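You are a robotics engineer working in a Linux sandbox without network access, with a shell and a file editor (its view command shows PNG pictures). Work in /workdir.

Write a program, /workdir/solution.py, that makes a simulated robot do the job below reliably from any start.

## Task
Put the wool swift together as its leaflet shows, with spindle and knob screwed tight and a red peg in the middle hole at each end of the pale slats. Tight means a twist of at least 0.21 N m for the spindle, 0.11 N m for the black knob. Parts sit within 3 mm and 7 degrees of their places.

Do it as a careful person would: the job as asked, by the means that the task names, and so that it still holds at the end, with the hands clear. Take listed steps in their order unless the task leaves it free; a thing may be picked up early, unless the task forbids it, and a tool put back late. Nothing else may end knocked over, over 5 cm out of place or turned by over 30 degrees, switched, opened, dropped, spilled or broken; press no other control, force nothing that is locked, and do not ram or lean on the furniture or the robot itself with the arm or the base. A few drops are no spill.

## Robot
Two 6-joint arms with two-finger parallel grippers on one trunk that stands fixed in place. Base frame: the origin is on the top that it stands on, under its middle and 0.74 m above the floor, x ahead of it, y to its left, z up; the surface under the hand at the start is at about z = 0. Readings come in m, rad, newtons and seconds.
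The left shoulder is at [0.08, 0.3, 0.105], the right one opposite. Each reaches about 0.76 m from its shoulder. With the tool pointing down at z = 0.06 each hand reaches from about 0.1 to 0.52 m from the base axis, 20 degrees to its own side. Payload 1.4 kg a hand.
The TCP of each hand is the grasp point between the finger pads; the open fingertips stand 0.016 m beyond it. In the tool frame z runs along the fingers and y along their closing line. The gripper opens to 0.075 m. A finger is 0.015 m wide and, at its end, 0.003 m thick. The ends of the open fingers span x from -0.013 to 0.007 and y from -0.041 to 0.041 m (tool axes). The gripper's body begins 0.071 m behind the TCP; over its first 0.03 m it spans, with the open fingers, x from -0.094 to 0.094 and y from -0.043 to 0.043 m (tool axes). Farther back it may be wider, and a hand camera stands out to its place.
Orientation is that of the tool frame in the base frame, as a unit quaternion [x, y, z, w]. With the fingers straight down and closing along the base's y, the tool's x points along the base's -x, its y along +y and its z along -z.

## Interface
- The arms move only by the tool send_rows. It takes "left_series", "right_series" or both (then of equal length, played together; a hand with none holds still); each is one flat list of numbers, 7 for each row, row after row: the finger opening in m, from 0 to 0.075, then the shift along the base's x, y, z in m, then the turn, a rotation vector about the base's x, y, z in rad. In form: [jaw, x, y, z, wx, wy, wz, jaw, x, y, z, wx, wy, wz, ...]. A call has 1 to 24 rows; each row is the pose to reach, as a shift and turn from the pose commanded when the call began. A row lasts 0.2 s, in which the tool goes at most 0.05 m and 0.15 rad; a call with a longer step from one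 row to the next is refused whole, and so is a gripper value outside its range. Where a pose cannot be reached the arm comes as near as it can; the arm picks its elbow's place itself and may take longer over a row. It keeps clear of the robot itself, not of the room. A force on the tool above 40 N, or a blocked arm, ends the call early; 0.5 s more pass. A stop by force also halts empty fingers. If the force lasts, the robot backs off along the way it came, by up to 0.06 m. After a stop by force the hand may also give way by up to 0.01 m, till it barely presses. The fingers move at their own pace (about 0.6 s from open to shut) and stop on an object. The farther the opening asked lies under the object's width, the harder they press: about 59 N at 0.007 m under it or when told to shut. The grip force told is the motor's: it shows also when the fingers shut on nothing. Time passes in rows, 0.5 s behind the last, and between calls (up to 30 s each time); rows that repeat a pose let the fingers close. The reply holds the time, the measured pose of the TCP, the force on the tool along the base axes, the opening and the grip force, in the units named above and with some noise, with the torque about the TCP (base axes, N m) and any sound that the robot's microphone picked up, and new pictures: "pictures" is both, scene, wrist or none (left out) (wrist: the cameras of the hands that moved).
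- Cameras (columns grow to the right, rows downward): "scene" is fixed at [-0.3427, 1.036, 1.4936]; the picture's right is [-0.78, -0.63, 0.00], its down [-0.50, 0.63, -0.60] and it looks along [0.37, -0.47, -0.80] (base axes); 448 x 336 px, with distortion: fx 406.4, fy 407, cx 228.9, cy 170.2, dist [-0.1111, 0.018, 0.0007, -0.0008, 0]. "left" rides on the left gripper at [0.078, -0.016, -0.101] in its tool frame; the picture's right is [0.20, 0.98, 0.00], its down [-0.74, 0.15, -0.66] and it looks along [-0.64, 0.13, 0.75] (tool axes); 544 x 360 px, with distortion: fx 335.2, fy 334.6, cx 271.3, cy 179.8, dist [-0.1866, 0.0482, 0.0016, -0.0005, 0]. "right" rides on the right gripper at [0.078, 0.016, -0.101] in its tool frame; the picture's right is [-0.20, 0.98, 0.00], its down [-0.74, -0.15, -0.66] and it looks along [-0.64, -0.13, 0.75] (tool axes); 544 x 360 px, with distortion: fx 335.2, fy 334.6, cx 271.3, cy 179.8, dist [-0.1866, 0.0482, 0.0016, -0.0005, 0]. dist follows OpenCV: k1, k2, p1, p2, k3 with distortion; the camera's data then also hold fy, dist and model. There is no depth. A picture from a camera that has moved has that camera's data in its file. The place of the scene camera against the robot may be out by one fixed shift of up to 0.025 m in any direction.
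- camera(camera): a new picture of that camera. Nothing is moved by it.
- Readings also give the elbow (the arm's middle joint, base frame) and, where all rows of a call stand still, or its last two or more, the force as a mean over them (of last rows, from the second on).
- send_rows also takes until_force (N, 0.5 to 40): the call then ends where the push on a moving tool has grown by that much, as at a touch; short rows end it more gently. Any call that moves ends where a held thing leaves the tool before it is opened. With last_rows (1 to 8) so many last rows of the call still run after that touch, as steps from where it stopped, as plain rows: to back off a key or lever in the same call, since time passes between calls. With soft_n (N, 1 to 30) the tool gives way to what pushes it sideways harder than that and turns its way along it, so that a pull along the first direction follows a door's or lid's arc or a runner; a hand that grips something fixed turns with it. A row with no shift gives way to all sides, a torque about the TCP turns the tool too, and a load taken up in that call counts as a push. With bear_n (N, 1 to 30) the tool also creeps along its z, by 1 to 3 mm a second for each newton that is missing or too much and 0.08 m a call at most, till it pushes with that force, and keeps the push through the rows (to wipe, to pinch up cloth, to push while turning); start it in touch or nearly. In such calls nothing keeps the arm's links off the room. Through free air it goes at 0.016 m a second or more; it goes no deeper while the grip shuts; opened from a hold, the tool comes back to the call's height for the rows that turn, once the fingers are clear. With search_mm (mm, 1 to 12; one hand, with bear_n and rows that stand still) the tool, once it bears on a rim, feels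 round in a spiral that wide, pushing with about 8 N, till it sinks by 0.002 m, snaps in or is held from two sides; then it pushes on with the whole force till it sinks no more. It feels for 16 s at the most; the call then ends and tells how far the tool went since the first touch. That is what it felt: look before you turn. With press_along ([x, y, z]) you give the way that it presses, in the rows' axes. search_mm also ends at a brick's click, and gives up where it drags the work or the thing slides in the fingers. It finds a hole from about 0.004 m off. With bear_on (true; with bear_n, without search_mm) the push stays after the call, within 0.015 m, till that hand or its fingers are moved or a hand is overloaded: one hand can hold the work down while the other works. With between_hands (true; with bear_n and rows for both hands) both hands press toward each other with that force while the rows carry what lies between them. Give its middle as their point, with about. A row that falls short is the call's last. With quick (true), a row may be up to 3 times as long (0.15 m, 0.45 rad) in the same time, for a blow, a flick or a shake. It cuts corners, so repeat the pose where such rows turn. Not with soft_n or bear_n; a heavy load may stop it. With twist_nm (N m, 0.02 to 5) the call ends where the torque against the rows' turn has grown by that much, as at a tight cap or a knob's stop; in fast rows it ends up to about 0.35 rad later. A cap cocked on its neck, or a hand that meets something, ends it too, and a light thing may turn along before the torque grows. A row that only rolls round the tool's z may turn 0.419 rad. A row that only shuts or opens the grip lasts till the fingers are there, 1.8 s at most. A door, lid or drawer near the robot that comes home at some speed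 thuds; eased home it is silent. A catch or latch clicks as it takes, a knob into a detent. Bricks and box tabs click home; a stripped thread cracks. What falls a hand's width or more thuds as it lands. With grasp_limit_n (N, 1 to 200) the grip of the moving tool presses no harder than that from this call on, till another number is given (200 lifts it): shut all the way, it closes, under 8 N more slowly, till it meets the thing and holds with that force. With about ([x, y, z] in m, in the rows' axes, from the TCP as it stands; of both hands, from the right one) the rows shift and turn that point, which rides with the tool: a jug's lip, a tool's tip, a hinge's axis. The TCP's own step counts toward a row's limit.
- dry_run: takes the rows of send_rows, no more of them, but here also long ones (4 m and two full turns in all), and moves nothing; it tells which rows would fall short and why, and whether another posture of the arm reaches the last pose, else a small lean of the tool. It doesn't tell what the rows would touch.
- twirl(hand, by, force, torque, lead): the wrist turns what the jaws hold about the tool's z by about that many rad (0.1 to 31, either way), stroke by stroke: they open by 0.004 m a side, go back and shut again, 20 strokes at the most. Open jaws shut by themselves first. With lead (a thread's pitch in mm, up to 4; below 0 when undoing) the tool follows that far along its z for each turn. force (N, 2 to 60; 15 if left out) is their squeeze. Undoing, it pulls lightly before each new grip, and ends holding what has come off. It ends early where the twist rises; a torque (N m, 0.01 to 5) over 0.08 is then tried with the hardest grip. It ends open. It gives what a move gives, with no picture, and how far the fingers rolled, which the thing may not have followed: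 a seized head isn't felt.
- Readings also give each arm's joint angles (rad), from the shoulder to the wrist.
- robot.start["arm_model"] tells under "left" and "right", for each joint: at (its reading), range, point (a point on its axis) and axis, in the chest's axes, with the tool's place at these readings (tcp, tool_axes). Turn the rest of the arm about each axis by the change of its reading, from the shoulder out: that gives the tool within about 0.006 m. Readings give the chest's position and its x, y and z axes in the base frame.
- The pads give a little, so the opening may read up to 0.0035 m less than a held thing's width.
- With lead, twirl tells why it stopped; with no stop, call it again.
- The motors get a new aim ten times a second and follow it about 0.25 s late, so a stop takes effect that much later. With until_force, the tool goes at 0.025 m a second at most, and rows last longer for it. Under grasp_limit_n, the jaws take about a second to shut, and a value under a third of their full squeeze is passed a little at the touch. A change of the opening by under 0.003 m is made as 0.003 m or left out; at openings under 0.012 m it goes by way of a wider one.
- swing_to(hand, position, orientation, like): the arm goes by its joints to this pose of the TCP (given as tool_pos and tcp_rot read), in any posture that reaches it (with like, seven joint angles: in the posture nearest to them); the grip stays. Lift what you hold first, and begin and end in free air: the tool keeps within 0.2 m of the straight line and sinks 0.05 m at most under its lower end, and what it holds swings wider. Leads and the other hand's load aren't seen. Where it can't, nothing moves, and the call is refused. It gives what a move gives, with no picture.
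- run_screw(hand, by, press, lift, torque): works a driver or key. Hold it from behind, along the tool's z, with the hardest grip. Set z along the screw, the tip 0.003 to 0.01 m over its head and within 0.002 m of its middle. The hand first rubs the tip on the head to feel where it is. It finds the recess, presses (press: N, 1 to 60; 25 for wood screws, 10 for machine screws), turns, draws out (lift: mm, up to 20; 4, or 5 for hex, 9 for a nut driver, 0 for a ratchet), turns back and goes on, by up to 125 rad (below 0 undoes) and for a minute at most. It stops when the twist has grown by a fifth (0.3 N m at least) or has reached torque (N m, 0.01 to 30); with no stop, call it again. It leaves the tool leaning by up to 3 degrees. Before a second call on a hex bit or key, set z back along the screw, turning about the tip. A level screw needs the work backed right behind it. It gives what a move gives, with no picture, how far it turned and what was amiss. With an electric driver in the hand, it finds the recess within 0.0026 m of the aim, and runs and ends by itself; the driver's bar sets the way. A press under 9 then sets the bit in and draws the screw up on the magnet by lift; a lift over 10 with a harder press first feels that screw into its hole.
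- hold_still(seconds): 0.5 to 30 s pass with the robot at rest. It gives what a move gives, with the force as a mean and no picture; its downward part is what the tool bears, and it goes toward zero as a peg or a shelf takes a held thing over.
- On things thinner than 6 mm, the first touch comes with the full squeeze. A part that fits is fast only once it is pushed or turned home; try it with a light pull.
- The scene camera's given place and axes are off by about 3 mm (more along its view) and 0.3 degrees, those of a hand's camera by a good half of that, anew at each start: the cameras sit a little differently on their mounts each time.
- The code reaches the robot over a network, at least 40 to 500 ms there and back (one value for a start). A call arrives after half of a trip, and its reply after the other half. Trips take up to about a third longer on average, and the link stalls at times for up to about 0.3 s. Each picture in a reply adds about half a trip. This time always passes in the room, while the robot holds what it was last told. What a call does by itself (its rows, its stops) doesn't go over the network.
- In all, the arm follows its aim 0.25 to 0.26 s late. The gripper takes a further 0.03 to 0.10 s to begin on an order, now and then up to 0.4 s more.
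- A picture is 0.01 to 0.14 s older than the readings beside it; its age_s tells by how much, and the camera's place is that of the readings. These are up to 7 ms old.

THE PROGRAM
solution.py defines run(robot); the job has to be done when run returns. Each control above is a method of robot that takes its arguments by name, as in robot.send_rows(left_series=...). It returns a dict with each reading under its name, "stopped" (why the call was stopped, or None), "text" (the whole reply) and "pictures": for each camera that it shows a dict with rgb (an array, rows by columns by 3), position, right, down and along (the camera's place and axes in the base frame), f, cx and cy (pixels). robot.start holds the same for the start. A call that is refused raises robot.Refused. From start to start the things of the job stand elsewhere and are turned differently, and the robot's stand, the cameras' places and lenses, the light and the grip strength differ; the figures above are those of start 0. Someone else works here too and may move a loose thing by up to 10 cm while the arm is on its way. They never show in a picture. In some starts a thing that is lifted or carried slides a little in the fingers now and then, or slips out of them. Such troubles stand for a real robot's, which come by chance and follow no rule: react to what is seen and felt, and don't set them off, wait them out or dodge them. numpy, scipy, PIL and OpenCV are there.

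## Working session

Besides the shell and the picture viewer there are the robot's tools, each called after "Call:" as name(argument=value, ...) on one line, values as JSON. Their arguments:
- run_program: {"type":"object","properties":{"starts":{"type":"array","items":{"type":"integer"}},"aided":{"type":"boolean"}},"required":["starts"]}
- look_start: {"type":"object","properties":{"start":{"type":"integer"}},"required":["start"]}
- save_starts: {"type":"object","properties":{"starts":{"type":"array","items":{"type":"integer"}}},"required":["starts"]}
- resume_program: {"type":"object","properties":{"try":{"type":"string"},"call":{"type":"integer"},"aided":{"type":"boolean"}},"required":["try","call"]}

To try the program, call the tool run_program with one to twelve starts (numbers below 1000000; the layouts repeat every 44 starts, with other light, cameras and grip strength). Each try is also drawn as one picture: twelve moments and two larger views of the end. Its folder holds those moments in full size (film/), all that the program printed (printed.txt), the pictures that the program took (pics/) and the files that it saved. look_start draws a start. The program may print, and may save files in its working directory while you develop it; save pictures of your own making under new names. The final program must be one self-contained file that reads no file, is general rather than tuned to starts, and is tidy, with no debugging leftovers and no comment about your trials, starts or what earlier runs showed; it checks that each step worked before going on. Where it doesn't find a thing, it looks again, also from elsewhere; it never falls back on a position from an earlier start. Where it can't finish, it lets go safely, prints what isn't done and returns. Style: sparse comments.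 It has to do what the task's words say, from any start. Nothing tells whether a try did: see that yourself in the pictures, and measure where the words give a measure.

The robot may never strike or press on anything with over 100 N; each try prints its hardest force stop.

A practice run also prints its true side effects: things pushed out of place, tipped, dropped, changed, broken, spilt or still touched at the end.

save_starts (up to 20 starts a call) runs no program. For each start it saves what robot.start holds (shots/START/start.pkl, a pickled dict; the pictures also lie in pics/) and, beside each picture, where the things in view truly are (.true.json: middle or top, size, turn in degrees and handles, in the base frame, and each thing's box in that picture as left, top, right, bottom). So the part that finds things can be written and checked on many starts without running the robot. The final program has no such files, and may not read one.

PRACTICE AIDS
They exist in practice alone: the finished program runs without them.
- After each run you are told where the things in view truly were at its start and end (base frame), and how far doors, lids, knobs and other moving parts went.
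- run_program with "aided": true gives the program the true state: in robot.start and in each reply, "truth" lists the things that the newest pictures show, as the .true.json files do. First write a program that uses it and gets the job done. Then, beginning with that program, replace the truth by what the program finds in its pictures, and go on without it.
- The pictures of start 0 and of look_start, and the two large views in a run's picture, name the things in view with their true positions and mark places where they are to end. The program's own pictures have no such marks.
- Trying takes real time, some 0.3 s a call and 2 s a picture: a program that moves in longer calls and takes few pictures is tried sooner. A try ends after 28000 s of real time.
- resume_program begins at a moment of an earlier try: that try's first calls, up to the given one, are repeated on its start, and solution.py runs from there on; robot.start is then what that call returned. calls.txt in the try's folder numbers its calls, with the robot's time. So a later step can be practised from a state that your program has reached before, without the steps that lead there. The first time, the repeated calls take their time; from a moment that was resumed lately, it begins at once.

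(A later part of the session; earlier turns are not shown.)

```bash
cd /workdir && ls && wc -l src/*.py && cat src/10_task.py
```

```text
__pycache__
bak
dbg
dev
mk.py
pics
runs
shots
solution.py
src
start0
tmp
vw
   116 src/01_math.py
    73 src/02_kin.py
   236 src/03_shapes.py
   230 src/04_vision.py
   356 src/05_world.py
   214 src/06_find.py
   279 src/07_plan.py
   223 src/07z_site.py
   137 src/08_motion.py
   434 src/09_skills.py
   309 src/10_task.py
  2607 total
# ---------------------------------------------------------------- the job

MISHAPS = (Trouble, np.linalg.LinAlgError)


def seated(body, seat):
    """Whether a part lies in its seat, as far as the cameras have seen; pegs rock with their slats."""
    if body.lost or body.parent is not seat.anchor:
        return False
    offset = inv(seat.local) @ body.local
    allowed = np.array([4, 4, 6] if body.shape is PEG else [2.5, 2.5, 2.5]) * MM
    return norm(offset[:3, 3] / allowed) < 1 and offset[2, 2] > np.cos(5 * DEG)


class Builder(Fitter):
    """Follows the leaflet, trying each step anew from whatever state a mishap has left."""

    def __init__(self, robot):
        super().__init__(robot)
        self.site, self.tried, self.fallen = None, [], []

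    def persist(self, step, *arguments):
        self.tried = []
        for attempt in range(TRIES):
            try:
                if attempt:
                    self.free_hands(attempt % 3 == 0)
                while self.fallen:
                    self.locate(self.fallen.pop())
                return step(*arguments)
            except MISHAPS as mishap:
                last = mishap
                self.note("TROUBLE", mishap)
                print("Trying again: %s." % mishap)
        raise last

    def free_hands(self, wholly):
        """Takes the hands out from among things; wholly, they also put down what they hold."""
        world = self.world
        self.driver.call("hold_still", seconds=0.5)
        world.jostle()
        for arm in world.arms:
            if arm.load and not self.gripping(arm):
                arm.load.attach(None)
                self.fallen.append(arm.load)
                arm.load.known, arm.load = False, None
            if not arm.load and not arm.jaw:
                self.driver.jaws(arm, max(arm.gap + 0.015, arm.hold.parting))
        for arm in sorted(world.arms, key=lambda arm: bool(arm.load)):
            self.withdraw(arm)
            if world.other(arm).load:
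                self.park(arm)
        if wholly:
            with contextlib.suppress(Blocked):
                self.set_aside()

    def set_aside(self, but=None):
        """Puts what the hands hold down on a free place."""
        for arm in self.world.arms:
            if arm.load not in (None, but):
                self.park(self.world.other(arm))
                ways = (stopover(self.world, arm.load, self.site, height)[1] for height in (0, 0.003, 0.008))
                hold = next(filter(None, ways), None)
                if hold is None:
                    raise Blocked("there is no place to put the %s down" % arm.load.name)
                arm.hold = arm.hold._replace(place=hold.place, parting=hold.parting)
                self.put(arm, hold.place @ inv(hold.grasp.tool))

    def move(self, body, hold):
        self.pick(body, hold)
        self.put(hold.arm, hold.place @ inv(hold.grasp.tool))

    def fetch(self, body, seat):
        """Gets a part into a hand that can take it to its seat or the site, by way of other places if need be."""
        def worth(hold):
            return hold.cost + sum(1.5 for arm, tool in self.tried
                                   if arm is hold.arm and np.allclose(tool, hold.grasp.tool))

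        world = self.world
        self.set_aside(body)
        for _ in range(9):
            if body.lost:
                self.locate(body)
            places = seatings(world, body, seat.anchor.T @ seat.local if seat else self.site, seat)
            way = min(holds(world, body, takings(world, body), places), key=worth, default=None)
            if body.held and way:
                way.arm.hold = way.arm.hold._replace(place=way.place, parting=way.parting)
                return way.arm
            if body.held:
                self.set_aside()
                continue
            direct = worth(way) if way else np.inf
            cost, detour = stopover(world, body, self.site) if direct > RELAY else (np.inf, None)
            self.note("fetch", body.name, direct, cost)
            if cost + 2 < direct:
                self.move(body, detour)
            elif way:
                self.note("hold", way.arm.name, way.grasp.tool[:3, 3] * 1000, np.arctan2(way.grasp.tool[0, 2], -way.grasp.tool[2, 2]), way.gap)
                self.tried.append((way.arm, way.grasp.tool))
                self.pick(body, way)
            else:
                body.missed = True
                break
        raise Trouble("the %s cannot be taken to its place" % body.name)

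    def clear_site(self, margin):
        """Moves small parts out of the way of the swift."""
        world = self.world
        for body, crowded in in_the_way(world, np.array([(*self.site[:2, 3], heading(self.site))]), margin).items():
            if crowded[0] and not any(arm.load for arm in world.arms):
                if body.lost:
                    self.locate(body)
                hold = stopover(world, body, self.site)[1]
                if hold:
                    self.move(body, hold)

    def lay_base(self):
        world, base = self.world, self.world.base
        self.set_aside()
        if base.lost:
            self.locate(base)
        self.site = choose_site(world)
        self.note("site", self.site[:2, 3] * 1000, heading(self.site) / DEG)
        self.clear_site(0.042)
        if norm(self.site - base.T) > 0.05:
            self.put(self.fetch(base, None), self.site)
        if base.lost:
            raise Trouble("the base slat is not where it was put")
        self.site = base.T

    def regain_base(self):
        """Finds the base slat if it has been moved; while it is bare, its site is then chosen anew."""
        world, base, cross, sights = self.world, self.world.base, self.world.cross, []
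        for _ in range(3):
            if base.known and base.missed and not base.held:
                sight, _ = self.inspect(base.T[:3, 3], 0.36, world.bodies(), sights)
                sights += [sight] * (sight is not None)
        covered = cross.parent is base or not cross.held and clearance(
            apply(base.T, BASE.balls[:, :3]), CROSS.placed(cross.T), BASE.balls[:, 3]).min() < 0
        if base.held or not covered and (base.lost or displaced(base.T, self.site)):
            self.lay_base()
        elif base.lost:
            self.locate(base)
        self.site = base.T

    def install(self, body, seat):
        """Takes a part from wherever it is into its seat, and checks that it stays there."""
        thread = THREADS.get(body.shape)
        self.regain_base()
        if body.lost:
            self.locate(body)
        offset = (body.local - seat.local)[:3, 3]
        started = thread and body.parent is seat.anchor and norm(offset[:2]) < 0.002 and offset[2] < seat.depth
        if not started and not seated(body, seat):
            self.clear_site(0.028)
            self.insert(self.fetch(body, seat), seat, thread)
        if thread:
            self.screw(body, seat)
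            self.confirm(body)
        self.note("placed", body.name, (body.local - seat.local)[:3, 3] * 1000, np.arccos(min(body.local[2, 2], 1)) / DEG, heading(body.local) / DEG)
        if not seated(body, seat):
            raise Trouble("the %s does not sit right" % body.name)
        if len(body.shape.flanks):
            body.reset(seat.anchor, seat.local, seat.play)
        body.seat = seat._replace(local=min(spins(body.shape, seat.local), key=lambda T: norm(T - body.local)))
        self.done(body.name)

    def insert(self, arm, seat, thread):
        """Carries the held part to its seat, fits it and lets it go."""
        world, body, anchor = self.world, arm.load, seat.anchor.T
        if world.base.missed or displaced(world.base.T, self.site):
            raise Trouble("the base slat is not where it was")
        turned = seat._replace(local=inv(anchor) @ self.carry(arm, anchor @ seat.local, seat.depth + HOVER))
        self.mate(arm, turned, thread.length if thread else 0)
        if thread and arm.T[2, 2] < -0.85:
            self.park(world.other(arm))
            self.start_thread(arm, pose(apply(seat.anchor.T, seat.local[:3, 3])))
        self.let_go(arm)
        released = inv(seat.anchor.T) @ body.T
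        height = np.clip((released - seat.local)[2, 3], 0, thread.length) if thread else 0
        body.reset(seat.anchor, pose(seat.local[:3, 3] + Z * height, turn(Z * heading(released))),
                   spread(np.array([0.6, 0.6, 3 if body.shape is PEG else 1.5]), 1))
        world.jostle()
        self.confirm(body, self.back_off(arm))

    def confirm(self, body, seen=()):
        """Looks from other sides till a part has been seen where it should be; returns what was seen last."""
        sights = []
        for _ in range(3):
            if body not in seen:
                sight, seen = self.inspect(body.shape.middle(body.T), 0.24, [body], sights)
                sights += [sight] * (sight is not None)
        if body not in seen:
            body.missed = True
            raise Trouble("the %s is not to be seen in its place" % body.name)
        return seen

    def stack(self, index):
        world = self.world
        if not world.discs[0].known and world.discs[1].known:
            world.discs.reverse()
        self.install(*list(leaflet_order(world).items())[index])

    def add_peg(self):
        """Fills the hole that is hardest to reach, with a stray peg if there is one."""
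        world = self.world
        loose = [peg for peg in world.pegs if not peg.seat]
        if world.lower.missed:
            self.confirm(world.lower)
        if len(loose) < 4 and abs(self.skew()) > 15 * DEG and not any(peg.held for peg in loose):
            self.square_up()
        for peg in loose:
            if peg.lost:
                self.locate(peg)
        loose = [peg for peg in loose if peg.held] or [peg for peg in loose if peg.parent is not world.block] or loose
        picks, options = {peg: takings(world, peg) for peg in loose}, []
        for seat in list(leaflet_order(world).values())[-4:]:
            T = seat.anchor.T @ seat.local
            filling = next((peg for peg in world.pegs if not peg.held and norm((peg.T - T)[:3, 3]) < 0.012), None)
            if filling is None:
                places = seatings(world, loose[0], T, seat)
                costs = [cheapest(holds(world, peg, picks[peg], places)) + 5 * peg.T[0, 3] for peg in loose]
                easiest = min(cost.min() for cost, _, _ in places)
                rank = min(costs) + 10 * T[0, 3] if np.isfinite(min(costs)) else -easiest
                options.append((rank, loose[np.argmin(costs)], seat))
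            elif not filling.seat and not any(peg.held for peg in loose):
                return self.install(filling, seat)
        self.install(*max(options, key=lambda option: option[0])[1:])

    def skew(self):
        return wrap(heading(self.world.lower.local) - np.pi / 4, np.pi / 2)

    def square_up(self):
        """Swings the pale slats, by a peg, to lie midway between the dark ones."""
        world = self.world
        for _ in range(6):
            self.confirm(world.lower)
            self.note("square", self.skew() / DEG)
            if abs(self.skew()) < 3 * DEG:
                return
            angle = -np.clip(self.skew(), -0.35, 0.35)
            angles = np.linspace(0, angle, 3 + int(abs(angle) / 0.035))
            hold, peg, shifts = handle(world, about(world.spindle.T, angles))
            self.grip(peg, hold)
            self.driver.follow({hold.arm: self.driver.posture(hold.arm, shifts @ hold.arm.T)}, touching=True)
            world.lower.local = world.lower.local @ flat(0, 0, angle)
            self.let_go(hold.arm)
            world.jostle()
            self.back_off(hold.arm)
        raise Trouble("the pale slats do not lie midway between the dark ones")

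    def review(self):
        """Looks the pegs over; one that has left its hole counts as not done."""
        seen = {}
        self.world.jostle()
        for peg in self.world.pegs:
            with contextlib.suppress(Trouble):
                seen.update(self.confirm(peg, seen))
            if not seated(peg, peg.seat):
                peg.seat = None
        return all(peg.seat for peg in self.world.pegs)

    def done(self, what):
        print("Done: %s." % what)

    def build(self):
        world = self.world
        self.survey()
        self.persist(self.lay_base)
        self.done(world.base.name)
        for index in range(7):
            self.persist(self.stack, index)
        for _ in range(3):
            while not all(peg.seat for peg in world.pegs):
                self.persist(self.add_peg)
            self.persist(self.square_up)
            if self.review():
                return
        raise Trouble("the pegs do not stay in their holes")

    def retire(self):
        """Leaves the hands empty and clear; what finds no free place is lowered onto what is under it."""
        for _ in range(3):
            with contextlib.suppress(*MISHAPS):
                self.free_hands(True)
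                break
        for arm in self.world.arms:
            if arm.load:
                with contextlib.suppress(*MISHAPS):
                    height = lowest(arm.T[None], self.driver.balls(arm))[0]
                    self.driver.line(arm, raised(arm.T, -height), until_force=15)
                arm.load.attach(None)
                self.let_go(arm)
        for arm in self.world.arms * 2:
            with contextlib.suppress(*MISHAPS):
                self.withdraw(arm)
                self.park(arm)


def run(robot):
    builder = Builder(robot)
    try:
        builder.build()
        print("The wool swift is put together.")
    except MISHAPS as mishap:
        undone = [body.name for body in leaflet_order(builder.world) if not body.seat]
        print("Giving up: %s. Not done: %s." % (mishap, ", ".join(undone) or "setting the pale slats square"))
    finally:
        builder.retire()
```

```bash
cd /workdir && cat src/09_skills.py
```

```text
# ---------------------------------------------------------------- looking about

def lookout(arm, way, azimuth):
    """A high posture in which the hand camera looks down; azimuth counts outward, in degrees."""
    return np.array([azimuth * DEG * arm.side, -0.35, 0.05, -0.1, -0.6 * way * arm.side, 1.57 * way * arm.side])


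class Scout:
    """Finds the parts and keeps track of them."""

    def __init__(self, robot):
        self.world = World(robot.start)
        self.driver = Driver(robot, self.world)

    def note(self, *words):
        pass

    def look(self, arm):
        """Takes a picture and follows up what has left its place; returns the things seen."""
        world = self.world
        view = self.view = self.driver.look(arm)
        seen = world.observe(view)
        lost, kept = ({body.root() for body in bodies if not body.root().parent} for bodies in (view.missed, seen))
        if len(lost - kept) > max(len(kept), 1):
            seen.update(world.distrust(view, seen))
            self.note("distrust", len(lost), len(seen))
        for body in list(view.missed):
            pivots = body is world.base and world.cross.seat or body is world.lower and body.seat or body.held
            loose = body.parent is None and body is not world.leaflet
            if body not in seen and (pivots and respin(world, body, view) or loose and refind(world, body, [view])):
                self.note("followed", body.name, body.T[:3, 3] * 1000)
                seen.update(world.observe(view, seen))
        return seen

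    def survey(self):
        world, driver = self.world, self.driver
        for arm in world.arms:
            world.gauge(world.develop(arm, driver.robot.start["pictures"][arm.name]))
        driver.swing({arm: arm.solve(pose(arm.T[:3, 3] + Z * 0.035, downward(0, 0.12))) for arm in world.arms})
        driver.swing({arm: np.array([0, 0, 0, -0.15, 0, 0]) for arm in world.arms})
        views = []
        for stations in zip([(-1, 20), (-1, -15), (1, 50), (1, 20), (1, -12), (1, -40)],
                            [(-1, -15), (-1, 20), (1, -40), (1, -12), (1, 20), (1, 65)]):
            for arm in world.arms:
                arm.jaw = 0.004
            driver.swing({arm: lookout(arm, *station) for arm, station in zip(world.arms, stations)})
            views += [driver.look(arm) for arm in world.arms]
            if len(views) == 2:
                for view in views:
                    world.gauge(view)
        for arm in world.arms:
            arm.table_tone = np.median([view.table for view in views if view.arm is arm], 0)
        find_all(world, views)
        world.heights = survey_clutter(world, views)
        world.tidy()
        for body in world.bodies():
            body.missed = False
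        for body in (world.block, world.base, *leaflet_order(world)):
            if not body.known and body.shape is not PEG:
                with contextlib.suppress(Trouble):
                    self.locate(body)
        single_out_pegs(world)

    def park(self, arm):
        if abs(arm.posture - rest_posture(arm)).max() > 0.2:
            self.driver.travel(arm, rest_posture(arm))

    def watch(self, arm, point, distance=0.26, but=(), unlike=()):
        """Takes the camera to where it sees a point, from another side than before; returns its line of sight."""
        options = vantages(self.world, arm, point, distance, but)
        options.sort(key=lambda option: option[0] + sum(2 * ramp(option[2] @ sight, 0.7, 1) for sight in unlike))
        for _, posture, sight in options[:2] + options[6:40:12]:
            try:
                arm.jaw = 0.075
                self.driver.travel(arm, posture)
                self.note("watch", arm.name, _, sight, norm(arm.camera.T[:3, 3] - point))
                return sight
            except Blocked:
                continue

    def inspect(self, point, distance, but=(), unlike=()):
        """Looks at a point with the nearer free hand; returns the line of sight and what was seen."""
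        for arm in sorted(self.world.arms, key=lambda arm: norm(point - foot(arm.side))):
            if not arm.load:
                if not self.world.other(arm).load:
                    self.park(self.world.other(arm))
                sight = self.watch(arm, point, distance, but, unlike)
                if sight is not None:
                    return sight, self.look(arm)
        return None, {}

    def locate(self, body):
        """Looks for a part round where it last was, then all over the table; a closer look has to bear it out."""
        world, views, sights = self.world, [], []
        last = body.T[:3, 3] * (1, 1, 0)
        near = last[:2] if last.any() else None
        spots = [last] * 3 * bool(last.any()) + sorted(
            (np.array([x, y, 0]) for x in (0.15, 0.42) for y in np.arange(-0.55, 0.7, 0.2)),
            key=lambda spot: norm(spot - (last if last.any() else world.block.T[:3, 3])))
        places = [(world.block, hole) for hole in {PEG: BLOCK_PEGS, SPINDLE: [BLOCK_SPINDLE]}.get(body.shape, [])]
        places += [(seat.anchor, raised(seat.local, height))
                   for seat in open_seats(world, body.shape) for height in (0, 0.005, 0.009)]

        def search(spot, distance, unlike, near, reach):
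            sight, _ = self.inspect(spot, distance, [body], unlike)
            if sight is not None:
                body.known = False
                sights.append(sight)
                views.append(self.view)
                find_fitted(world, body, places, views[-2:])
                find(world, [body], views[-2:], near, reach, True)
                self.note("search", body.name, body.known, body.T[:3, 3] * 1000, body.T[2, :3], [round(v[0], 1) for v in world.verdicts[:5]])
            return body.known

        body.known = False
        for spot in spots:
            if search(spot, 0.34, sights * (spot is last), near, 9):
                middle = body.shape.middle(body.T)
                if search(middle, 0.22, sights[-1:], middle[:2], 0.08):
                    world.observe(views[-1])
                    if not body.missed:
                        return
                    body.known = False
        raise Trouble("the %s is nowhere to be seen" % body.name)


# ---------------------------------------------------------------- handling parts

class Fitter(Scout):
    """Picks parts up, puts them down, fits them and screws them in."""

    def grip(self, body, hold):
        """Closes a hand on a part, steering by its own camera."""
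        world, driver, arm = self.world, self.driver, hold.arm
        grasp, planned = inv(body.T) @ hold.pick, body.T
        self.park(world.other(arm))
        arm.jaw = hold.gap
        driver.travel(arm, driver.posture(arm, hold.pick @ pose(-Z * BACK)))
        for back in (0.006, 0):
            self.look(arm)
            if body.missed or displaced(body.T, planned):
                raise Trouble("the %s is not where it was" % body.name)
            if back:
                self.check_grasp(arm, body, body.T @ grasp)
            driver.line(arm, body.T @ grasp @ pose(-Z * back))
        for _ in range(2):
            self.note("settle", (arm.T - body.T @ grasp)[:3, 3] * 1000)
            if (abs(arm.T - body.T @ grasp)[:3, 3] > np.array([1.5, 1.5, 0.7]) * MM).any():
                driver.line(arm, body.T @ grasp)
        arm.hold = hold
        driver.jaws(arm, 0)
        self.note("grip", arm.gap, hold.grasp.width)
        if not self.gripping(arm):
            raise Trouble("the fingers missed the %s" % body.name)

    def check_grasp(self, arm, body, tool):
        """Makes sure from close by that a part lies the way up that was thought, with room for the fingers."""
        world = self.world
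        if body.parent is None and (body.shape is KNOB or not len(body.shape.flanks)):
            other_way = overturned(world, self.view, body)
            self.note("flip", body.name, np.array(world.flip))
            if other_way is not None:
                world.reinterpret(body, other_way)
                raise Trouble("the %s lies the other way up" % body.name)
        postures = self.driver.straight(arm, tool, 0.01)
        if Space(world, arm, [body]).room(postures, hand_balls(arm.side, arm.jaw), False, -0.01).min() < -0.001:
            raise Trouble("there is no room for the fingers at the %s" % body.name)

    @staticmethod
    def gripping(arm):
        return abs(arm.gap - arm.hold.grasp.width + 0.001) < 0.004

    def pick(self, body, hold):
        """Grips and lifts a part; the fingers centre it and turn it flat to their pads."""
        arm, lift = hold.arm, clearing(self.world, body)
        self.grip(body, hold)
        body.attach(arm)
        R, centre = body.local[:3, :3], apply(inv(body.local), (0, 0, 0.005))
        if len(body.shape.flanks):
            R, centre = between(R[:, 2], unit(R[:, 2] * (1, 0, 1))) @ R, centre * (0, 0, 1)
        else:
            across = 1 + np.argmax(abs(R[1, 1:]))
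            R, centre[across] = between(R[:, across], Y * np.sign(R[1, across])) @ R, 0.009 * (across == 2)
        slant = abs(rotvec(R @ body.local[:3, :3].T)[0])
        body.local = pose(apply(body.local, centre) * (1, 0, 1) - R @ centre, R)
        body.loosen(np.r_[0.7 * MM, 0.4 * MM, 0.5 * MM, max(DEG, 0.7 * slant), 2 * DEG, DEG], arm.T @ pose(Z * 0.005))
        arm.load, body.seat, body.handled = body, None, True
        self.driver.line(arm, raised(arm.T, lift))
        self.check_load(arm)

    def check_load(self, arm):
        """Makes sure that the part is still in the hand, and sees how it lies there."""
        if not self.gripping(arm):
            raise Trouble("the %s has slipped out of the fingers" % arm.load.name)
        arm.load.loosen(SLIDE / 6, arm.T)
        self.look(arm)
        if arm.load.missed:
            arm.load.loosen(SLIDE * 2, arm.T)
            self.look(arm)

    def carry(self, arm, T, height):
        """Takes the held part to some height over a pose; returns that pose, turned as the hold needs it."""
        body = arm.load
        T = min(spins(body.shape, T), key=lambda spin: norm(spin @ inv(body.local) - arm.hold.place))
        self.driver.travel(arm, self.driver.posture(arm, raised(T, height) @ inv(body.local)))
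        self.check_load(arm)
        return T

    def put(self, arm, T):
        """Sets the held part down on the table."""
        body, driver = arm.load, self.driver
        T = self.carry(arm, T, LIFT)
        if clearance(apply(T, body.shape.balls[:, :3]), self.world.boxes([body]), body.shape.balls[:, 3]).min() < 0:
            raise Trouble("something lies where the %s should go" % body.name)
        driver.line(arm, raised(T, 0.005) @ inv(body.local))
        for _ in range(2):
            if (body.T - T)[2, 3] > 0.001:
                driver.line(arm, raised(T, -0.0015) @ inv(body.local), 0.004, touching=True)
        self.let_go(arm)
        body.reset(None, body.shape.settled(pose(body.T[:3, 3], T[:3, :3])), ON_TABLE / 4)
        body.missed = body not in self.back_off(arm)

    def let_go(self, arm):
        self.driver.jaws(arm, arm.hold.parting)
        arm.load = None

    def back_off(self, arm):
        ways = [arm.T @ pose(-Z * BACK * share) for share in (1, 0.75, 0.5, 0.25, 0)]
        self.driver.line(arm, next((T for T in ways if arm.leeway(arm.solve(T)) > 0.04), arm.T))
        return self.look(arm)

    def withdraw(self, arm):
        """Takes a hand, with what it holds, straight out from among things."""
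        for _ in range(6):
            if Space(self.world, arm, [arm.load]).room(arm.posture[None], self.driver.balls(arm), False)[0] > 0.008:
                return
            ways = [raised(arm.T, 0.015)] + [arm.T @ pose(-Z * 0.015)] * (not arm.load)
            ways = [T for T in ways if arm.leeway(arm.solve(T)) > 0.03]
            if ways:
                with contextlib.suppress(Stopped):
                    self.driver.line(arm, ways[-1])

    def landing(self, arm, goal, point, tolerance, subsets):
        """The joint steps, by as few joints as are worth their scatter, that take a point to its goal."""
        at = apply(arm.T, point)
        J = jacobian(arm.side, arm.posture, at) / tolerance[:, None]
        error = np.r_[apply(goal, point) - at, rotvec(goal[:3, :3] @ arm.T[:3, :3].T)] / tolerance
        options = []
        for subset in subsets:
            step = np.zeros(6)
            step[subset] = np.linalg.lstsq(J[:, subset], error, rcond=None)[0]
            rest = norm(error - J @ step)
            options.append((rest ** 2 + (0.0015 * norm(J[:, subset])) ** 2, rest, step))
        return min(options, key=lambda option: option[0])[1:]

    def align(self, arm, goal, tolerance, height, look):
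        """Hovers where the shoulder alone will lower the held part to its goal; returns that step."""
        subsets = [[1, *more] for n in range(1, 6) for more in itertools.combinations((0, 2, 3, 4, 5), n)]
        fresh, point = False, arm.load.local[:3, 3]
        for attempt in range(10):
            rest, _ = self.landing(arm, goal(), point, tolerance, [[1]])
            if attempt == 0 or rest < 1 + 0.08 * attempt and not fresh:
                look()
                rest, _ = self.landing(arm, goal(), point, tolerance, [[1]])
                fresh = rest < 3
            self.note("align", attempt, round(rest, 2), (apply(forward(arm.side, arm.posture + _), point) - apply(inv(arm.stand) @ goal(), point)) * 1000, round(_[1] * 1000))
            if rest < 1 + 0.08 * attempt:
                break
            if norm(apply(goal(), point) - apply(arm.T, point)) > 0.03:
                raise Trouble("the %s is far from its place" % arm.load.name)
            step = self.landing(arm, goal(), point, tolerance, subsets)[1]
            hover = step[1] + height / jacobian(arm.side, arm.posture, apply(arm.T, point))[2, 1]
            step[1] = hover if abs(hover) > 0.008 else 0
            run_up = np.array([0.02, 0.02, 0.03, 0.03, 0.025, 0.025]) * (step != 0)
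            self.driver.follow({arm: [arm.posture + step - run_up * t for t in (1, 1, 0.5, 0.2, 0)]})
        return self.landing(arm, goal(), point, tolerance, [[1]])[1]

    def wiggle(self, arm, T, radius, spin):
        """Circles the hand round a pose that bears down, so that a part on a rim slips in."""
        rows = [pose(T[:3, 3] + (turn(Z * a) @ X) * radius * size, turn(Z * spin * size * np.sin(a / 2)) @ T[:3, :3])
                for a, size in zip(np.arange(21) * np.pi / 4, np.interp(np.arange(21), (0, 17, 20), (0.15, 1, 0)))]
        self.driver.follow({arm: self.driver.posture(arm, np.array(rows))}, touching=True)

    def sink(self, arm, tool, left):
        """Lowers the held part in short steps till nothing is left to go; False if it stays stuck."""
        step, stuck = 0.005, 0
        while left() > 0.0012:
            before = left()
            step = min(step, before + 0.002)
            self.driver.line(arm, tool(before - step), 0.004, touching=True)
            self.note("sink", (arm.T - tool(0))[:3, 3] * 1000, np.array(arm.force))
            if before - left() > 0.4 * min(step, before):
                step = min(step * 1.6, 0.012)
                continue
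            if left() < 0.0025 or stuck == 2:
                break
            step, stuck = 0.005, stuck + 1
            self.wiggle(arm, tool(left() - 0.003), 0.0015 * stuck + 0.0005, 0.03 * (not len(arm.load.shape.flanks)))
            self.note("wiggle", (arm.T - tool(0))[:3, 3] * 1000, np.array(arm.force))
        return left() < 0.0025

    def mate(self, arm, seat, rest):
        """Fits the held part into its seat, down to some height above it, while the other hand watches."""
        body, anchor, world, driver = arm.load, seat.anchor, self.world, self.driver
        depth = seat.depth - rest

        def tool(height):
            return anchor.T @ raised(seat.local, rest + height) @ inv(body.local)

        def offset():
            return (inv(anchor.T) @ body.T - seat.local)[:3, 3] - Z * rest

        def look():
            for eye in eyes:
                self.look(eye)
                self.note("seen", eye.name, offset() * 1000, np.sqrt(np.diag(world.covariance(body, anchor))[:3]) * 1000)
            if not self.gripping(arm):
                raise Trouble("the %s has slipped out of the fingers" % body.name)
            if anchor.missed or world.base.missed or norm(offset()[:2]) > 0.03:
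                raise Trouble("the %s is not where it was" % anchor.name)

        if anchor.missed or world.base.missed or displaced(arm.T, tool(offset()[2])):
            raise Trouble("the %s is not where it was" % anchor.name)
        tolerance = np.r_[np.ones(3) * seat.aim[0] * MM, np.array([1.5, 1.5, seat.aim[1]]) * DEG]
        # A spindle that is partly in may have caught the thread, and must not be pulled up again.
        allowed = 0.6 * depth if body.shape is SPINDLE else min(0.0025, 0.8 * depth)
        # How a peg leans between the pads shows only from the side.
        sights = [unit(np.cross(arm.T[:3, 1], Z) * way - 0.6 * Z) for way in (-1, 1) if body.shape is PEG]
        for attempt in range(4):
            if attempt % 2 == 0:
                mouth = apply(anchor.T @ seat.local, Z * (seat.depth + 0.002))
                sight = self.watch(world.other(arm), mouth, but=[anchor, world.base, world.cross, world.spindle],
                                   unlike=sights)
                sights += [sight] * (sight is not None)
                eyes = [world.other(arm)] * (sight is not None) + [arm]
            driver.line(arm, tool(depth + 0.006))
            step = self.align(arm, lambda: tool(depth), tolerance, 0.005, look)
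            driver.follow({arm: [arm.posture + step * t for t in (0.5, 1, 1.5)]}, touching=True)
            self.note("entry", offset() * 1000, np.array(arm.force))
            self.sink(arm, tool, lambda: offset()[2])
            world.jostle()
            body.loosen(SLIDE / 6, arm.T)
            look()
            if offset()[2] < allowed and norm(offset()[:2]) < min(0.009, depth) and not body.missed:
                return
            driver.line(arm, raised(arm.T, max(depth + 0.006 - offset()[2], 0.003)))
            body.loosen(SLIDE / 2, arm.T)
            world.base.loosen(PUSH)
        raise Trouble("the %s does not go into its place" % body.name)

    def wind(self, arm, tools, push, **options):
        """Turns the hand through some poses, bearing down; False if the torque stops it."""
        try:
            self.driver.follow({arm: self.driver.posture(arm, tools)}, touching=True, push=push, **options)
        except Stopped as stop:
            if "torque" not in str(stop):
                raise
            return False
        return True

    def start_thread(self, arm, axis):
        """Gives the held part a first turn, as far as the hand can, so that it stays on when let go."""
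        tools = about(axis, np.arange(1, 25) * -0.1, LEAD) @ arm.T
        q = arm.solve(tools)
        ok = arm.leeway(q) > 0.1
        ok[ok] = Space(self.world, arm, [arm.load]).room(q[ok], hand_balls(arm.side, arm.hold.parting)) > 0.002
        tools = tools[np.cumprod(ok) > 0]
        self.note("start thread", len(tools))
        if len(tools):
            self.wind(arm, np.vstack([tools, tools[-1:]]), [5] * len(tools) + [0], twist_nm=0.2)

    def twist_on(self, arm, axis, span, torque, near, idle):
        """One clockwise stroke, in shorter steps as the torque rises over the idle readings; True once it is tight."""
        start, angle, step, strain = arm.T, 0, 0.08, 0
        while angle < span and strain < 2:
            end, watched = min(angle + step, span), {"twist_nm": 0.3} if step > 0.3 else {}
            angles = np.linspace(angle, end, int((end - angle) / 0.142) + 2)[1:]
            if self.wind(arm, about(axis, -angles, LEAD) @ start, BEARING, **watched):
                angle, share = end, (arm.torque[2] - min(np.median(idle), 0.15)) / torque
                idle += [arm.torque[2]] * (not near)
            else:
                angle, share, near = clockwise(start, arm.T), 0.65, True
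            self.note("tighten", angle, clockwise(start, arm.T), arm.torque[2], arm.force[2], share)
            strain += 1 if share > 1 else 0.25 * (share > 0.7)
            step = np.interp(share, (0.4, 0.65, 1), (0.3, 0.08, 0.03)) if near or share > 0.5 else span
        self.driver.follow({arm: [arm.posture]}, touching=True)
        return strain >= 2

    def screw(self, body, seat):
        """Screws a part that stands in its thread home and tight, stroke by stroke."""
        world, driver, thread, idle = self.world, self.driver, THREADS[body.shape], [0.1]

        def axis():
            return pose(apply(seat.anchor.T, seat.local[:3, 3]))

        def height():
            return (body.T - axis())[2, 3]

        def grip(yaw):
            return axis() @ pose(Z * (height() + thread.grip), downward(yaw))

        sweeps = {arm: stroke(Space(world, arm, parked=True), grip(0)[:3, 3]) for arm in world.arms}
        arm = max(sweeps, key=lambda arm: -np.diff(sweeps[arm])[0] - norm(axis()[:3, 3] - foot(arm.side)))
        first, last = sweeps[arm]
        if first - last < 0.6:
            raise Trouble("neither hand can turn the %s" % body.name)
        self.park(world.other(arm))
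        arm.jaw = 0.056
        driver.travel(arm, driver.posture(arm, raised(grip(first), 0.003)))
        for _ in range(int(1.6 * thread.length / LEAD / (first - last)) + 6):
            world.jostle()
            body.loosen(np.r_[0.2 * MM, 0.2 * MM, 0.4 * MM, 0.3 * DEG, 0.3 * DEG, 0])
            self.look(arm)
            self.note("stroke", first - last, (inv(seat.anchor.T) @ body.T - seat.local)[:3, 3] * 1000, (arm.T - grip(first))[:3, 3] * 1000, world.base.T[:2, 3] * 1000, heading(world.base.T) / DEG)
            if body.missed or displaced(arm.T, grip(first)):
                raise Trouble("the %s is not where it was" % body.name)
            if norm((arm.T - grip(first))[:3, 3]) > 0.002:
                driver.line(arm, grip(first))
            driver.jaws(arm, 0)
            if abs(arm.gap - 0.031) > 0.004:
                raise Trouble("the fingers missed the %s" % body.name)
            before = arm.T
            tight = self.twist_on(arm, axis(), first - last, thread.torque, height() < 0.0013, idle)
            turned = clockwise(before, arm.T)
            self.note("  turned", turned, np.array(arm.torque), np.array(arm.force))
            body.local = raised(body.local, -turned * LEAD)
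            driver.jaws(arm, 0.056)
            if tight:
                world.jostle()
                self.withdraw(arm)
                return
            yaws = np.linspace(first - turned, first, 12)[1:]
            driver.follow({arm: driver.posture(arm, np.array([grip(yaw) for yaw in yaws]))}, quick=True)
        raise Trouble("the %s does not get tight" % body.name)
```

```bash
cd /workdir && cat src/05_world.py
```

```text
# ---------------------------------------------------------------- what is where

class Filter:
    """One Kalman filter over the errors of both arms, their cameras and every part."""

    def __init__(self):
        self.P, self.nodes = np.zeros((0, 0)), []

    def enter(self, node, cov):
        node.filter, node.at = self, slice(len(self.P), len(self.P) + len(cov))
        self.P = block_diag(self.P, cov)
        self.nodes.append(node)

    def relative(self, node, to):
        """The pose of a node in the axes of another or of the base, and how it depends on the errors."""
        if to is None:
            return node.T, node.gain()
        T = inv(to.T) @ node.T
        return T, node.gain() - adjoint(inv(T)) @ to.gain()

    def covariance(self, node, to):
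        G = self.relative(node, to)[1]
        return G @ self.P @ G.T + 1e-12 * np.eye(6)

    def update(self, node, to, found, information):
        """Takes in a fit that has already weighed the prior against its information."""
        G = self.relative(node, to)[1]
        PG, S = self.P @ G.T, self.covariance(node, to)
        for _ in range(2):
            step = PG @ np.linalg.solve(S, untwist(inv(self.relative(node, to)[0]) @ found))
            for other in self.nodes:
                other.shift(step[other.at])
        S = S + np.diag(spread(0.06, 0.04) ** 2)
        self.P = self.P - PG @ np.linalg.solve(np.eye(6) + information @ S, information) @ PG.T
        self.P = (self.P + self.P.T) / 2

    def mix(self, rows, G, noise=0.0):
        """Replaces some errors by a mix of the others, plus fresh noise."""
        F = np.eye(len(self.P))
        F[rows] = G
        self.P = F @ self.P @ F.T
        self.P[rows, rows] += noise


class Body:
    """A rigid thing that rests on the table, rides on another thing or is held in a hand."""

    def __init__(self, filter, name, shape=None):
        self.name, self.shape = name, shape
        self.parent, self.local = None, np.eye(4)
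        self.known, self.missed, self.handled, self.seat = False, False, False, None
        filter.enter(self, np.zeros((6, 6)))

    @property
    def T(self):
        return self.local if self.parent is None else self.parent.T @ self.local

    @property
    def held(self):
        return isinstance(self.parent, Arm)

    @property
    def lost(self):
        return not self.held and (self.missed or not self.known)

    def gain(self):
        G = np.zeros((6, len(self.filter.P)))
        G[:, self.at] = np.eye(6)
        return G if self.parent is None else G + adjoint(inv(self.local)) @ self.parent.gain()

    def shift(self, step):
        self.local = self.local @ twist(step)

    def attach(self, parent):
        self.local, G = self.filter.relative(self, parent)
        self.parent = parent
        self.filter.mix(self.at, G)

    def loosen(self, sd, frame=None):
        """Adds doubt along and about the axes of a frame, or the base's axes through this body."""
        A = adjoint(inv(self.T) @ (pose(self.T[:3, 3]) if frame is None else frame))
        self.filter.P[self.at, self.at] += A * np.square(sd) @ A.T

    def reset(self, parent, local, sd):
        self.parent, self.local, self.known, self.missed = parent, local, True, False
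        self.filter.mix(self.at, 0)
        self.loosen(sd, parent and parent.T @ pose(local[:3, 3]))

    def root(self):
        return self.parent.root() if isinstance(self.parent, Body) else self


class Arm:
    """An arm whose true posture differs from its readings by errors that the cameras reveal."""

    # The errors: the foot's pose, then for each joint an offset, a scale, give under the
    # hand's weight, backlash, and a wobble that is new after each move.
    WOBBLE = np.array([3.0, 1.4, 0.8, 1.6, 2.2, 5.0]) * MM
    SPREAD = np.r_[1.5, 1.5, 2, 9, 9, 9, 7, 7, 7, 40, 40, 40, np.full(6, 5), 0, 1.5, 1.5, 10, 15, 10,
                   1.5, 0.5, 1.5, 1.5, 2.5, 3, WOBBLE / MM] * MM
    TYPICAL = {2: 0.002, 4: -0.013, 7: 0.007, 21: 0.006, 22: 0.01, 24: -0.003}

    def __init__(self, filter, name, start):
        self.name, self.side = name, SIDES[name]
        self.q = self.home = self.angles(start)
        # At the start the fingertips are nearly where they are read, whatever the angles' errors.
        tip, tied = forward(self.side, self.q)[:3, 3], np.eye(len(self.SPREAD))
        tied[:3, 3:6] = np.cross(tip - foot(self.side), np.eye(3)).T
        tied[:3, 6:12] = -jacobian(self.side, self.q, tip)[:3]
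        self.errors, self.play = tied[:, list(self.TYPICAL)] @ list(self.TYPICAL.values()), np.zeros(6)
        self.prior = tied * self.SPREAD ** 2 @ tied.T
        filter.enter(self, self.prior)
        self.camera, self.table_tone = Body(filter, name + " camera"), None
        self.load, self.hold = None, None

    def angles(self, reply):
        q = np.array(reply[self.name + "_joint angles"])[[0, 1, 3, 4, 5, 6]]
        q = (q - np.pi / 2 * np.array([0, 0, 1, 1, 1, 0])) * (-self.side, 1, 1, 1, self.side, self.side)
        tip = forward(self.side, q)[:3, 3]
        J = jacobian(self.side, q, tip)[:3]
        return q + J.T @ np.linalg.solve(J @ J.T + 0.01 * np.eye(3), reply[self.name + "_tool_pos"] - tip)

    def read(self, reply):
        q = self.angles(reply)
        self.play = np.clip(self.play + (q - self.q) / 0.004, -1, 1)
        kept, rows = np.exp(-abs(q - self.q) / 0.05), slice(self.at.stop - 6, self.at.stop)
        self.errors[-6:] *= kept
        self.filter.mix(rows, np.eye(len(self.filter.P))[rows] * kept[:, None],
                        np.diag(self.WOBBLE ** 2 * (1 - kept ** 2)))
        self.q, self.gap, self.torque = q, reply[self.name + "_finger_gap"], reply[self.name + "_wrist_torque"]
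        self.force = reply[self.name + "_wrist_force"]  # dev
        self.shift(0)

    def terms(self, q):
        weight = -12 * jacobian(self.side, q, apply(forward(self.side, q), (-0.04, 0, -0.13)))[2]
        return np.array([np.ones(6), q - self.home, weight, self.play, np.ones(6)])

    def bend(self, q):
        return (self.terms(q) * self.errors[6:].reshape(-1, 6)).sum(0)

    def shift(self, step):
        self.errors = self.errors + step
        self.stand = pose(foot(self.side)) @ twist(self.errors[:6]) @ pose(-foot(self.side))
        self.posture = self.q + self.bend(self.q)
        self.T, self.sensitivity = self.stand @ forward(self.side, self.posture), None

    def solve(self, T):
        return inverse(self.side, inv(self.stand) @ T)

    def leeway(self, q):
        return leeway(q - self.posture + self.q)

    def limbs(self, posture):
        F = self.stand @ frames(self.side, posture)
        return [(UPPER_ARM, F[2]), (FOREARM, F[3]), (HAND, F[6])]

    def solids(self):
        """What the arm hides from the other arm's camera."""
        (_, elbow), (_, wrist), _ = self.limbs(self.posture)
        return np.vstack([UPPER_ARM.solids @ inv(elbow), FOREARM.solids @ inv(wrist),
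                          np.vstack([HAND.solids[:2], hand_solids(self.gap)]) @ inv(self.T)])

    def gain(self):
        if self.sensitivity is None:
            T = forward(self.side, self.posture)
            J = adjoint(pose(R=T[:3, :3].T)) @ jacobian(self.side, self.posture, T[:3, 3])
            self.sensitivity = np.hstack([adjoint(inv(T) @ pose(foot(self.side)))]
                                         + [J * term for term in self.terms(self.q)])
        G = np.zeros((6, len(self.filter.P)))
        G[:, self.at] = self.sensitivity
        return G


PUSH = np.array([0.005, 0.005, 0.0003, 0.003, 0.003, 0.04])
SLIDE = np.array([0.003, 0.0005, 0.003, 0.02, 0.08, 0.02])
ON_TABLE = np.array([0.02, 0.02, 0.0001, 0.001, 0.001, 0.1])


class World(Filter):
    """The arms and the things on the table, kept up to date from the hand cameras."""

    def __init__(self, start):
        super().__init__()
        self.rng = np.random.default_rng(0)
        self.arms = [Arm(self, name, start) for name in SIDES]
        self.base, self.cross = Body(self, "base slat", BASE), Body(self, "cross slat", CROSS)
        self.lower, self.upper = Body(self, "lower pale slat", LOWER), Body(self, "upper pale slat", UPPER)
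        self.spindle, self.knob = Body(self, "spindle", SPINDLE), Body(self, "knob", KNOB)
        self.discs = [Body(self, "disc", DISC) for _ in range(2)]
        self.pegs = [Body(self, "peg", PEG) for _ in range(4)]
        self.block, self.leaflet = Body(self, "block", FULL_BLOCK), Body(self, "leaflet", LEAFLET)
        self.heights, self.clutter = None, None
        self.trace = []  # dev
        self.read(start)
        for arm in self.arms:
            mount = inv(forward(arm.side, arm.q)) @ View(start["pictures"][arm.name]).given
            arm.camera.reset(arm, mount, np.zeros(6))
            arm.camera.loosen(np.r_[1.1 * MM, 1.1 * MM, 2.2 * MM, np.ones(3) * 0.2 * DEG], arm.camera.T)

    def read(self, reply):
        self.reply = reply
        for arm in self.arms:
            arm.read(reply)

    def moment(self):
        return self.reply, [arm.play for arm in self.arms]

    def recall(self, reply, plays):
        self.read(reply)
        for arm, arm.play in zip(self.arms, plays):
            arm.shift(0)

    def other(self, arm):
        return self.arms[arm is self.arms[0]]

    def bodies(self):
        return [node for node in self.nodes
                if isinstance(node, Body) and node.shape and node.known and node.root().known]

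    def boxes(self, but=()):
        return [box for body in self.bodies() if body not in but for box in body.shape.placed(body.T)]

    def tidy(self, body=None):
        """Takes a body that has turned up out of the clutter, and works out the distances to the rest."""
        if self.heights is not None:
            if body:
                self.heights[clearance(TABLE[::2, ::2], body.shape.placed(body.T)) < 0.025] = 0
            full = self.heights[..., None] >= np.arange(CELL / 2, 0.28, 2 * CELL)
            self.clutter = ndimage.distance_transform_edt(~full, 2 * CELL) - CELL

    def reinterpret(self, body, other_way):
        """Takes in that a part looks upside down; an untouched slat is then rather its twin."""
        twin = {self.base: self.cross, self.cross: self.base, self.lower: self.upper, self.upper: self.lower}.get(body)
        if twin and twin.known and not (twin.handled or body.handled) and body.T[2, 2] > 0.9:
            other_way = twin.T
            twin.reset(None, body.T, ON_TABLE / 4)
        body.reset(None, other_way, ON_TABLE / 4)

    def hiders(self, view, but=None):
        """The solids that may hide something in a view, in its camera's axes."""
        return np.vstack([view.hand] + [body.shape.solids @ inv(body.T) @ view.T
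                                        for body in self.bodies() if body is not but])

    def develop(self, arm, picture):
        view = View(picture)
        view.arm, view.moment = arm, self.moment()
        self.situate(view)
        view.develop(view.T, self.hiders(view), arm.table_tone)
        return view

    def situate(self, view):
        """Gives a view the present estimate of its camera's pose."""
        camera = view.arm.camera
        view.T, view.doubt = camera.T, self.covariance(camera, None)
        view.hand = np.vstack([hand_solids(view.arm.gap) @ camera.local, self.other(view.arm).solids() @ view.T])

    def gauge(self, view):
        """Places the camera on the hand by the outline of its empty fingers."""
        arm, camera = view.arm, view.arm.camera
        fit = match(view, fingers(arm.gap), inv(camera.local), self.covariance(arm, camera),
                    view.hand[:0], self.rng)
        if fit and fit.support > 0.7:
            self.update(arm, camera, fit.T, fit.information)
            self.situate(view)

    def jostle(self):
        """Allows for the swift having been pushed, and for its parts having shifted in their play."""
        self.base.loosen(PUSH / 3)
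        for body in self.bodies():
            if body.seat:
                local = body.seat.local
                spin = heading(body.local) - heading(local) if body is self.lower else 0
                body.reset(body.parent, local @ flat(0, 0, spin), body.seat.play)

    def fit(self, view, body, offset=None):
        """Fits a body within its doubt; an edge in front of its own colour or between fingers need not show."""
        fit = match(view, body.shape, inv(view.T) @ body.T, self.covariance(body, view.arm.camera),
                    self.hiders(view, body), self.rng, offset)
        alike = [other.shape.solids @ inv(other.T) @ view.T for other in self.bodies()
                 if other is not body and other.shape.colour == body.shape.colour] + [view.hand] * body.held
        if fit and alike:
            backed = hidden(np.vstack(alike), 1.3 * apply(fit.T, fit.E[:, :3]))
            fit.support = np.average(fit.hits, weights=(1 + fit.rim) * np.maximum(fit.hits, 1 - 0.7 * backed))
        return fit

    def spot(self, view, body):
        """Fits a body where it is believed to be, or nearby if it has been pushed or has slid in the fingers."""
        def loosen(share):
            self.P, link = firm.copy(), body
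            while link is not root:
                link.loosen(link.seat.play * share if link.seat else spread(0.5, 1) * share)
                link = link.parent
            root.loosen(*((SLIDE * share, root.parent.T) if root.parent else (PUSH * share,)))

        fit, root, firm = self.fit(view, body), body.root(), self.P
        if fit and fit.count > 40 and (fit.support < 0.8 or fit.surprise > 30) and body is not self.leaflet:
            loosen(1)
            again = self.fit(view, body)
            if again and again.support > 0.75 and again.tint > 0.5 and grade(again) > grade(fit) + 0.1:
                loosen(min(np.sqrt(again.surprise), 1))
                again = self.fit(view, body, untwist(inv(body.T) @ view.T @ again.T))
                if again:
                    again.moved = True  # dev
                    return again
            self.P = firm
        return fit

    def observe(self, view, but=()):
        """Fits all known things that the view should show, the plainest first; returns the good fits."""
        camera, waiting, seen = view.arm.camera, [], {}
        view.fits = {}  # dev
        self.situate(view)
        for body in self.bodies():
            T = inv(view.T) @ body.T
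            if body not in but and view.shows(apply(T, body.shape.balls[:, :3]), -20).any():
                waiting.append((Sighting(view, body.shape, T, view.hand).count, body))
        view.missed = []
        for _, body in sorted(waiting, key=lambda entry: -entry[0]):
            fit = self.spot(view, body)
            view.fits[body] = fit  # dev
            if (fit and fit.surprise < 50 - 32 * fit.vague
                    and fit.support > (0.55 + 0.28 * fit.vague if fit.tint > 0.4 else 0.8)):
                self.update(body, camera, fit.T, fit.information)
                view.T, seen[body], body.missed = camera.T, fit, False
            elif fit and fit.count > 40 and fit.share > 0.2 and fit.support < 0.5:
                view.missed.append(body)
                body.missed = True
        self.situate(view)
        return seen

    def reconcile(self, seen, sweeps):
        """Observes earlier views, the richest first, for what has not been seen in them yet."""
        def wealth(view):
            return sum(Sighting(view, body.shape, inv(view.T) @ body.T, view.hand).share ** 2
                       for body in self.bodies() if not len(body.shape.flanks) and body not in seen[view])

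        now = self.moment()
        for view in sorted(seen, key=wealth, reverse=True) * sweeps:
            self.recall(*view.moment)
            seen[view].update(self.observe(view, seen[view]))
        for view in seen:
            self.recall(*view.moment)
            self.situate(view)
        self.recall(*now)

    def distrust(self, view, seen):
        """Observes a view again, on the chance that the arm's errors are wrong and not all the missed things."""
        firm, missed = self.P.copy(), view.missed
        self.P[view.arm.at, view.arm.at] += view.arm.prior / 2
        for body in self.bodies():
            if body.parent is None:
                body.loosen(ON_TABLE / 4)
        found = self.observe(view, seen)
        if not found:
            self.P, view.missed = firm, missed
        return found
```

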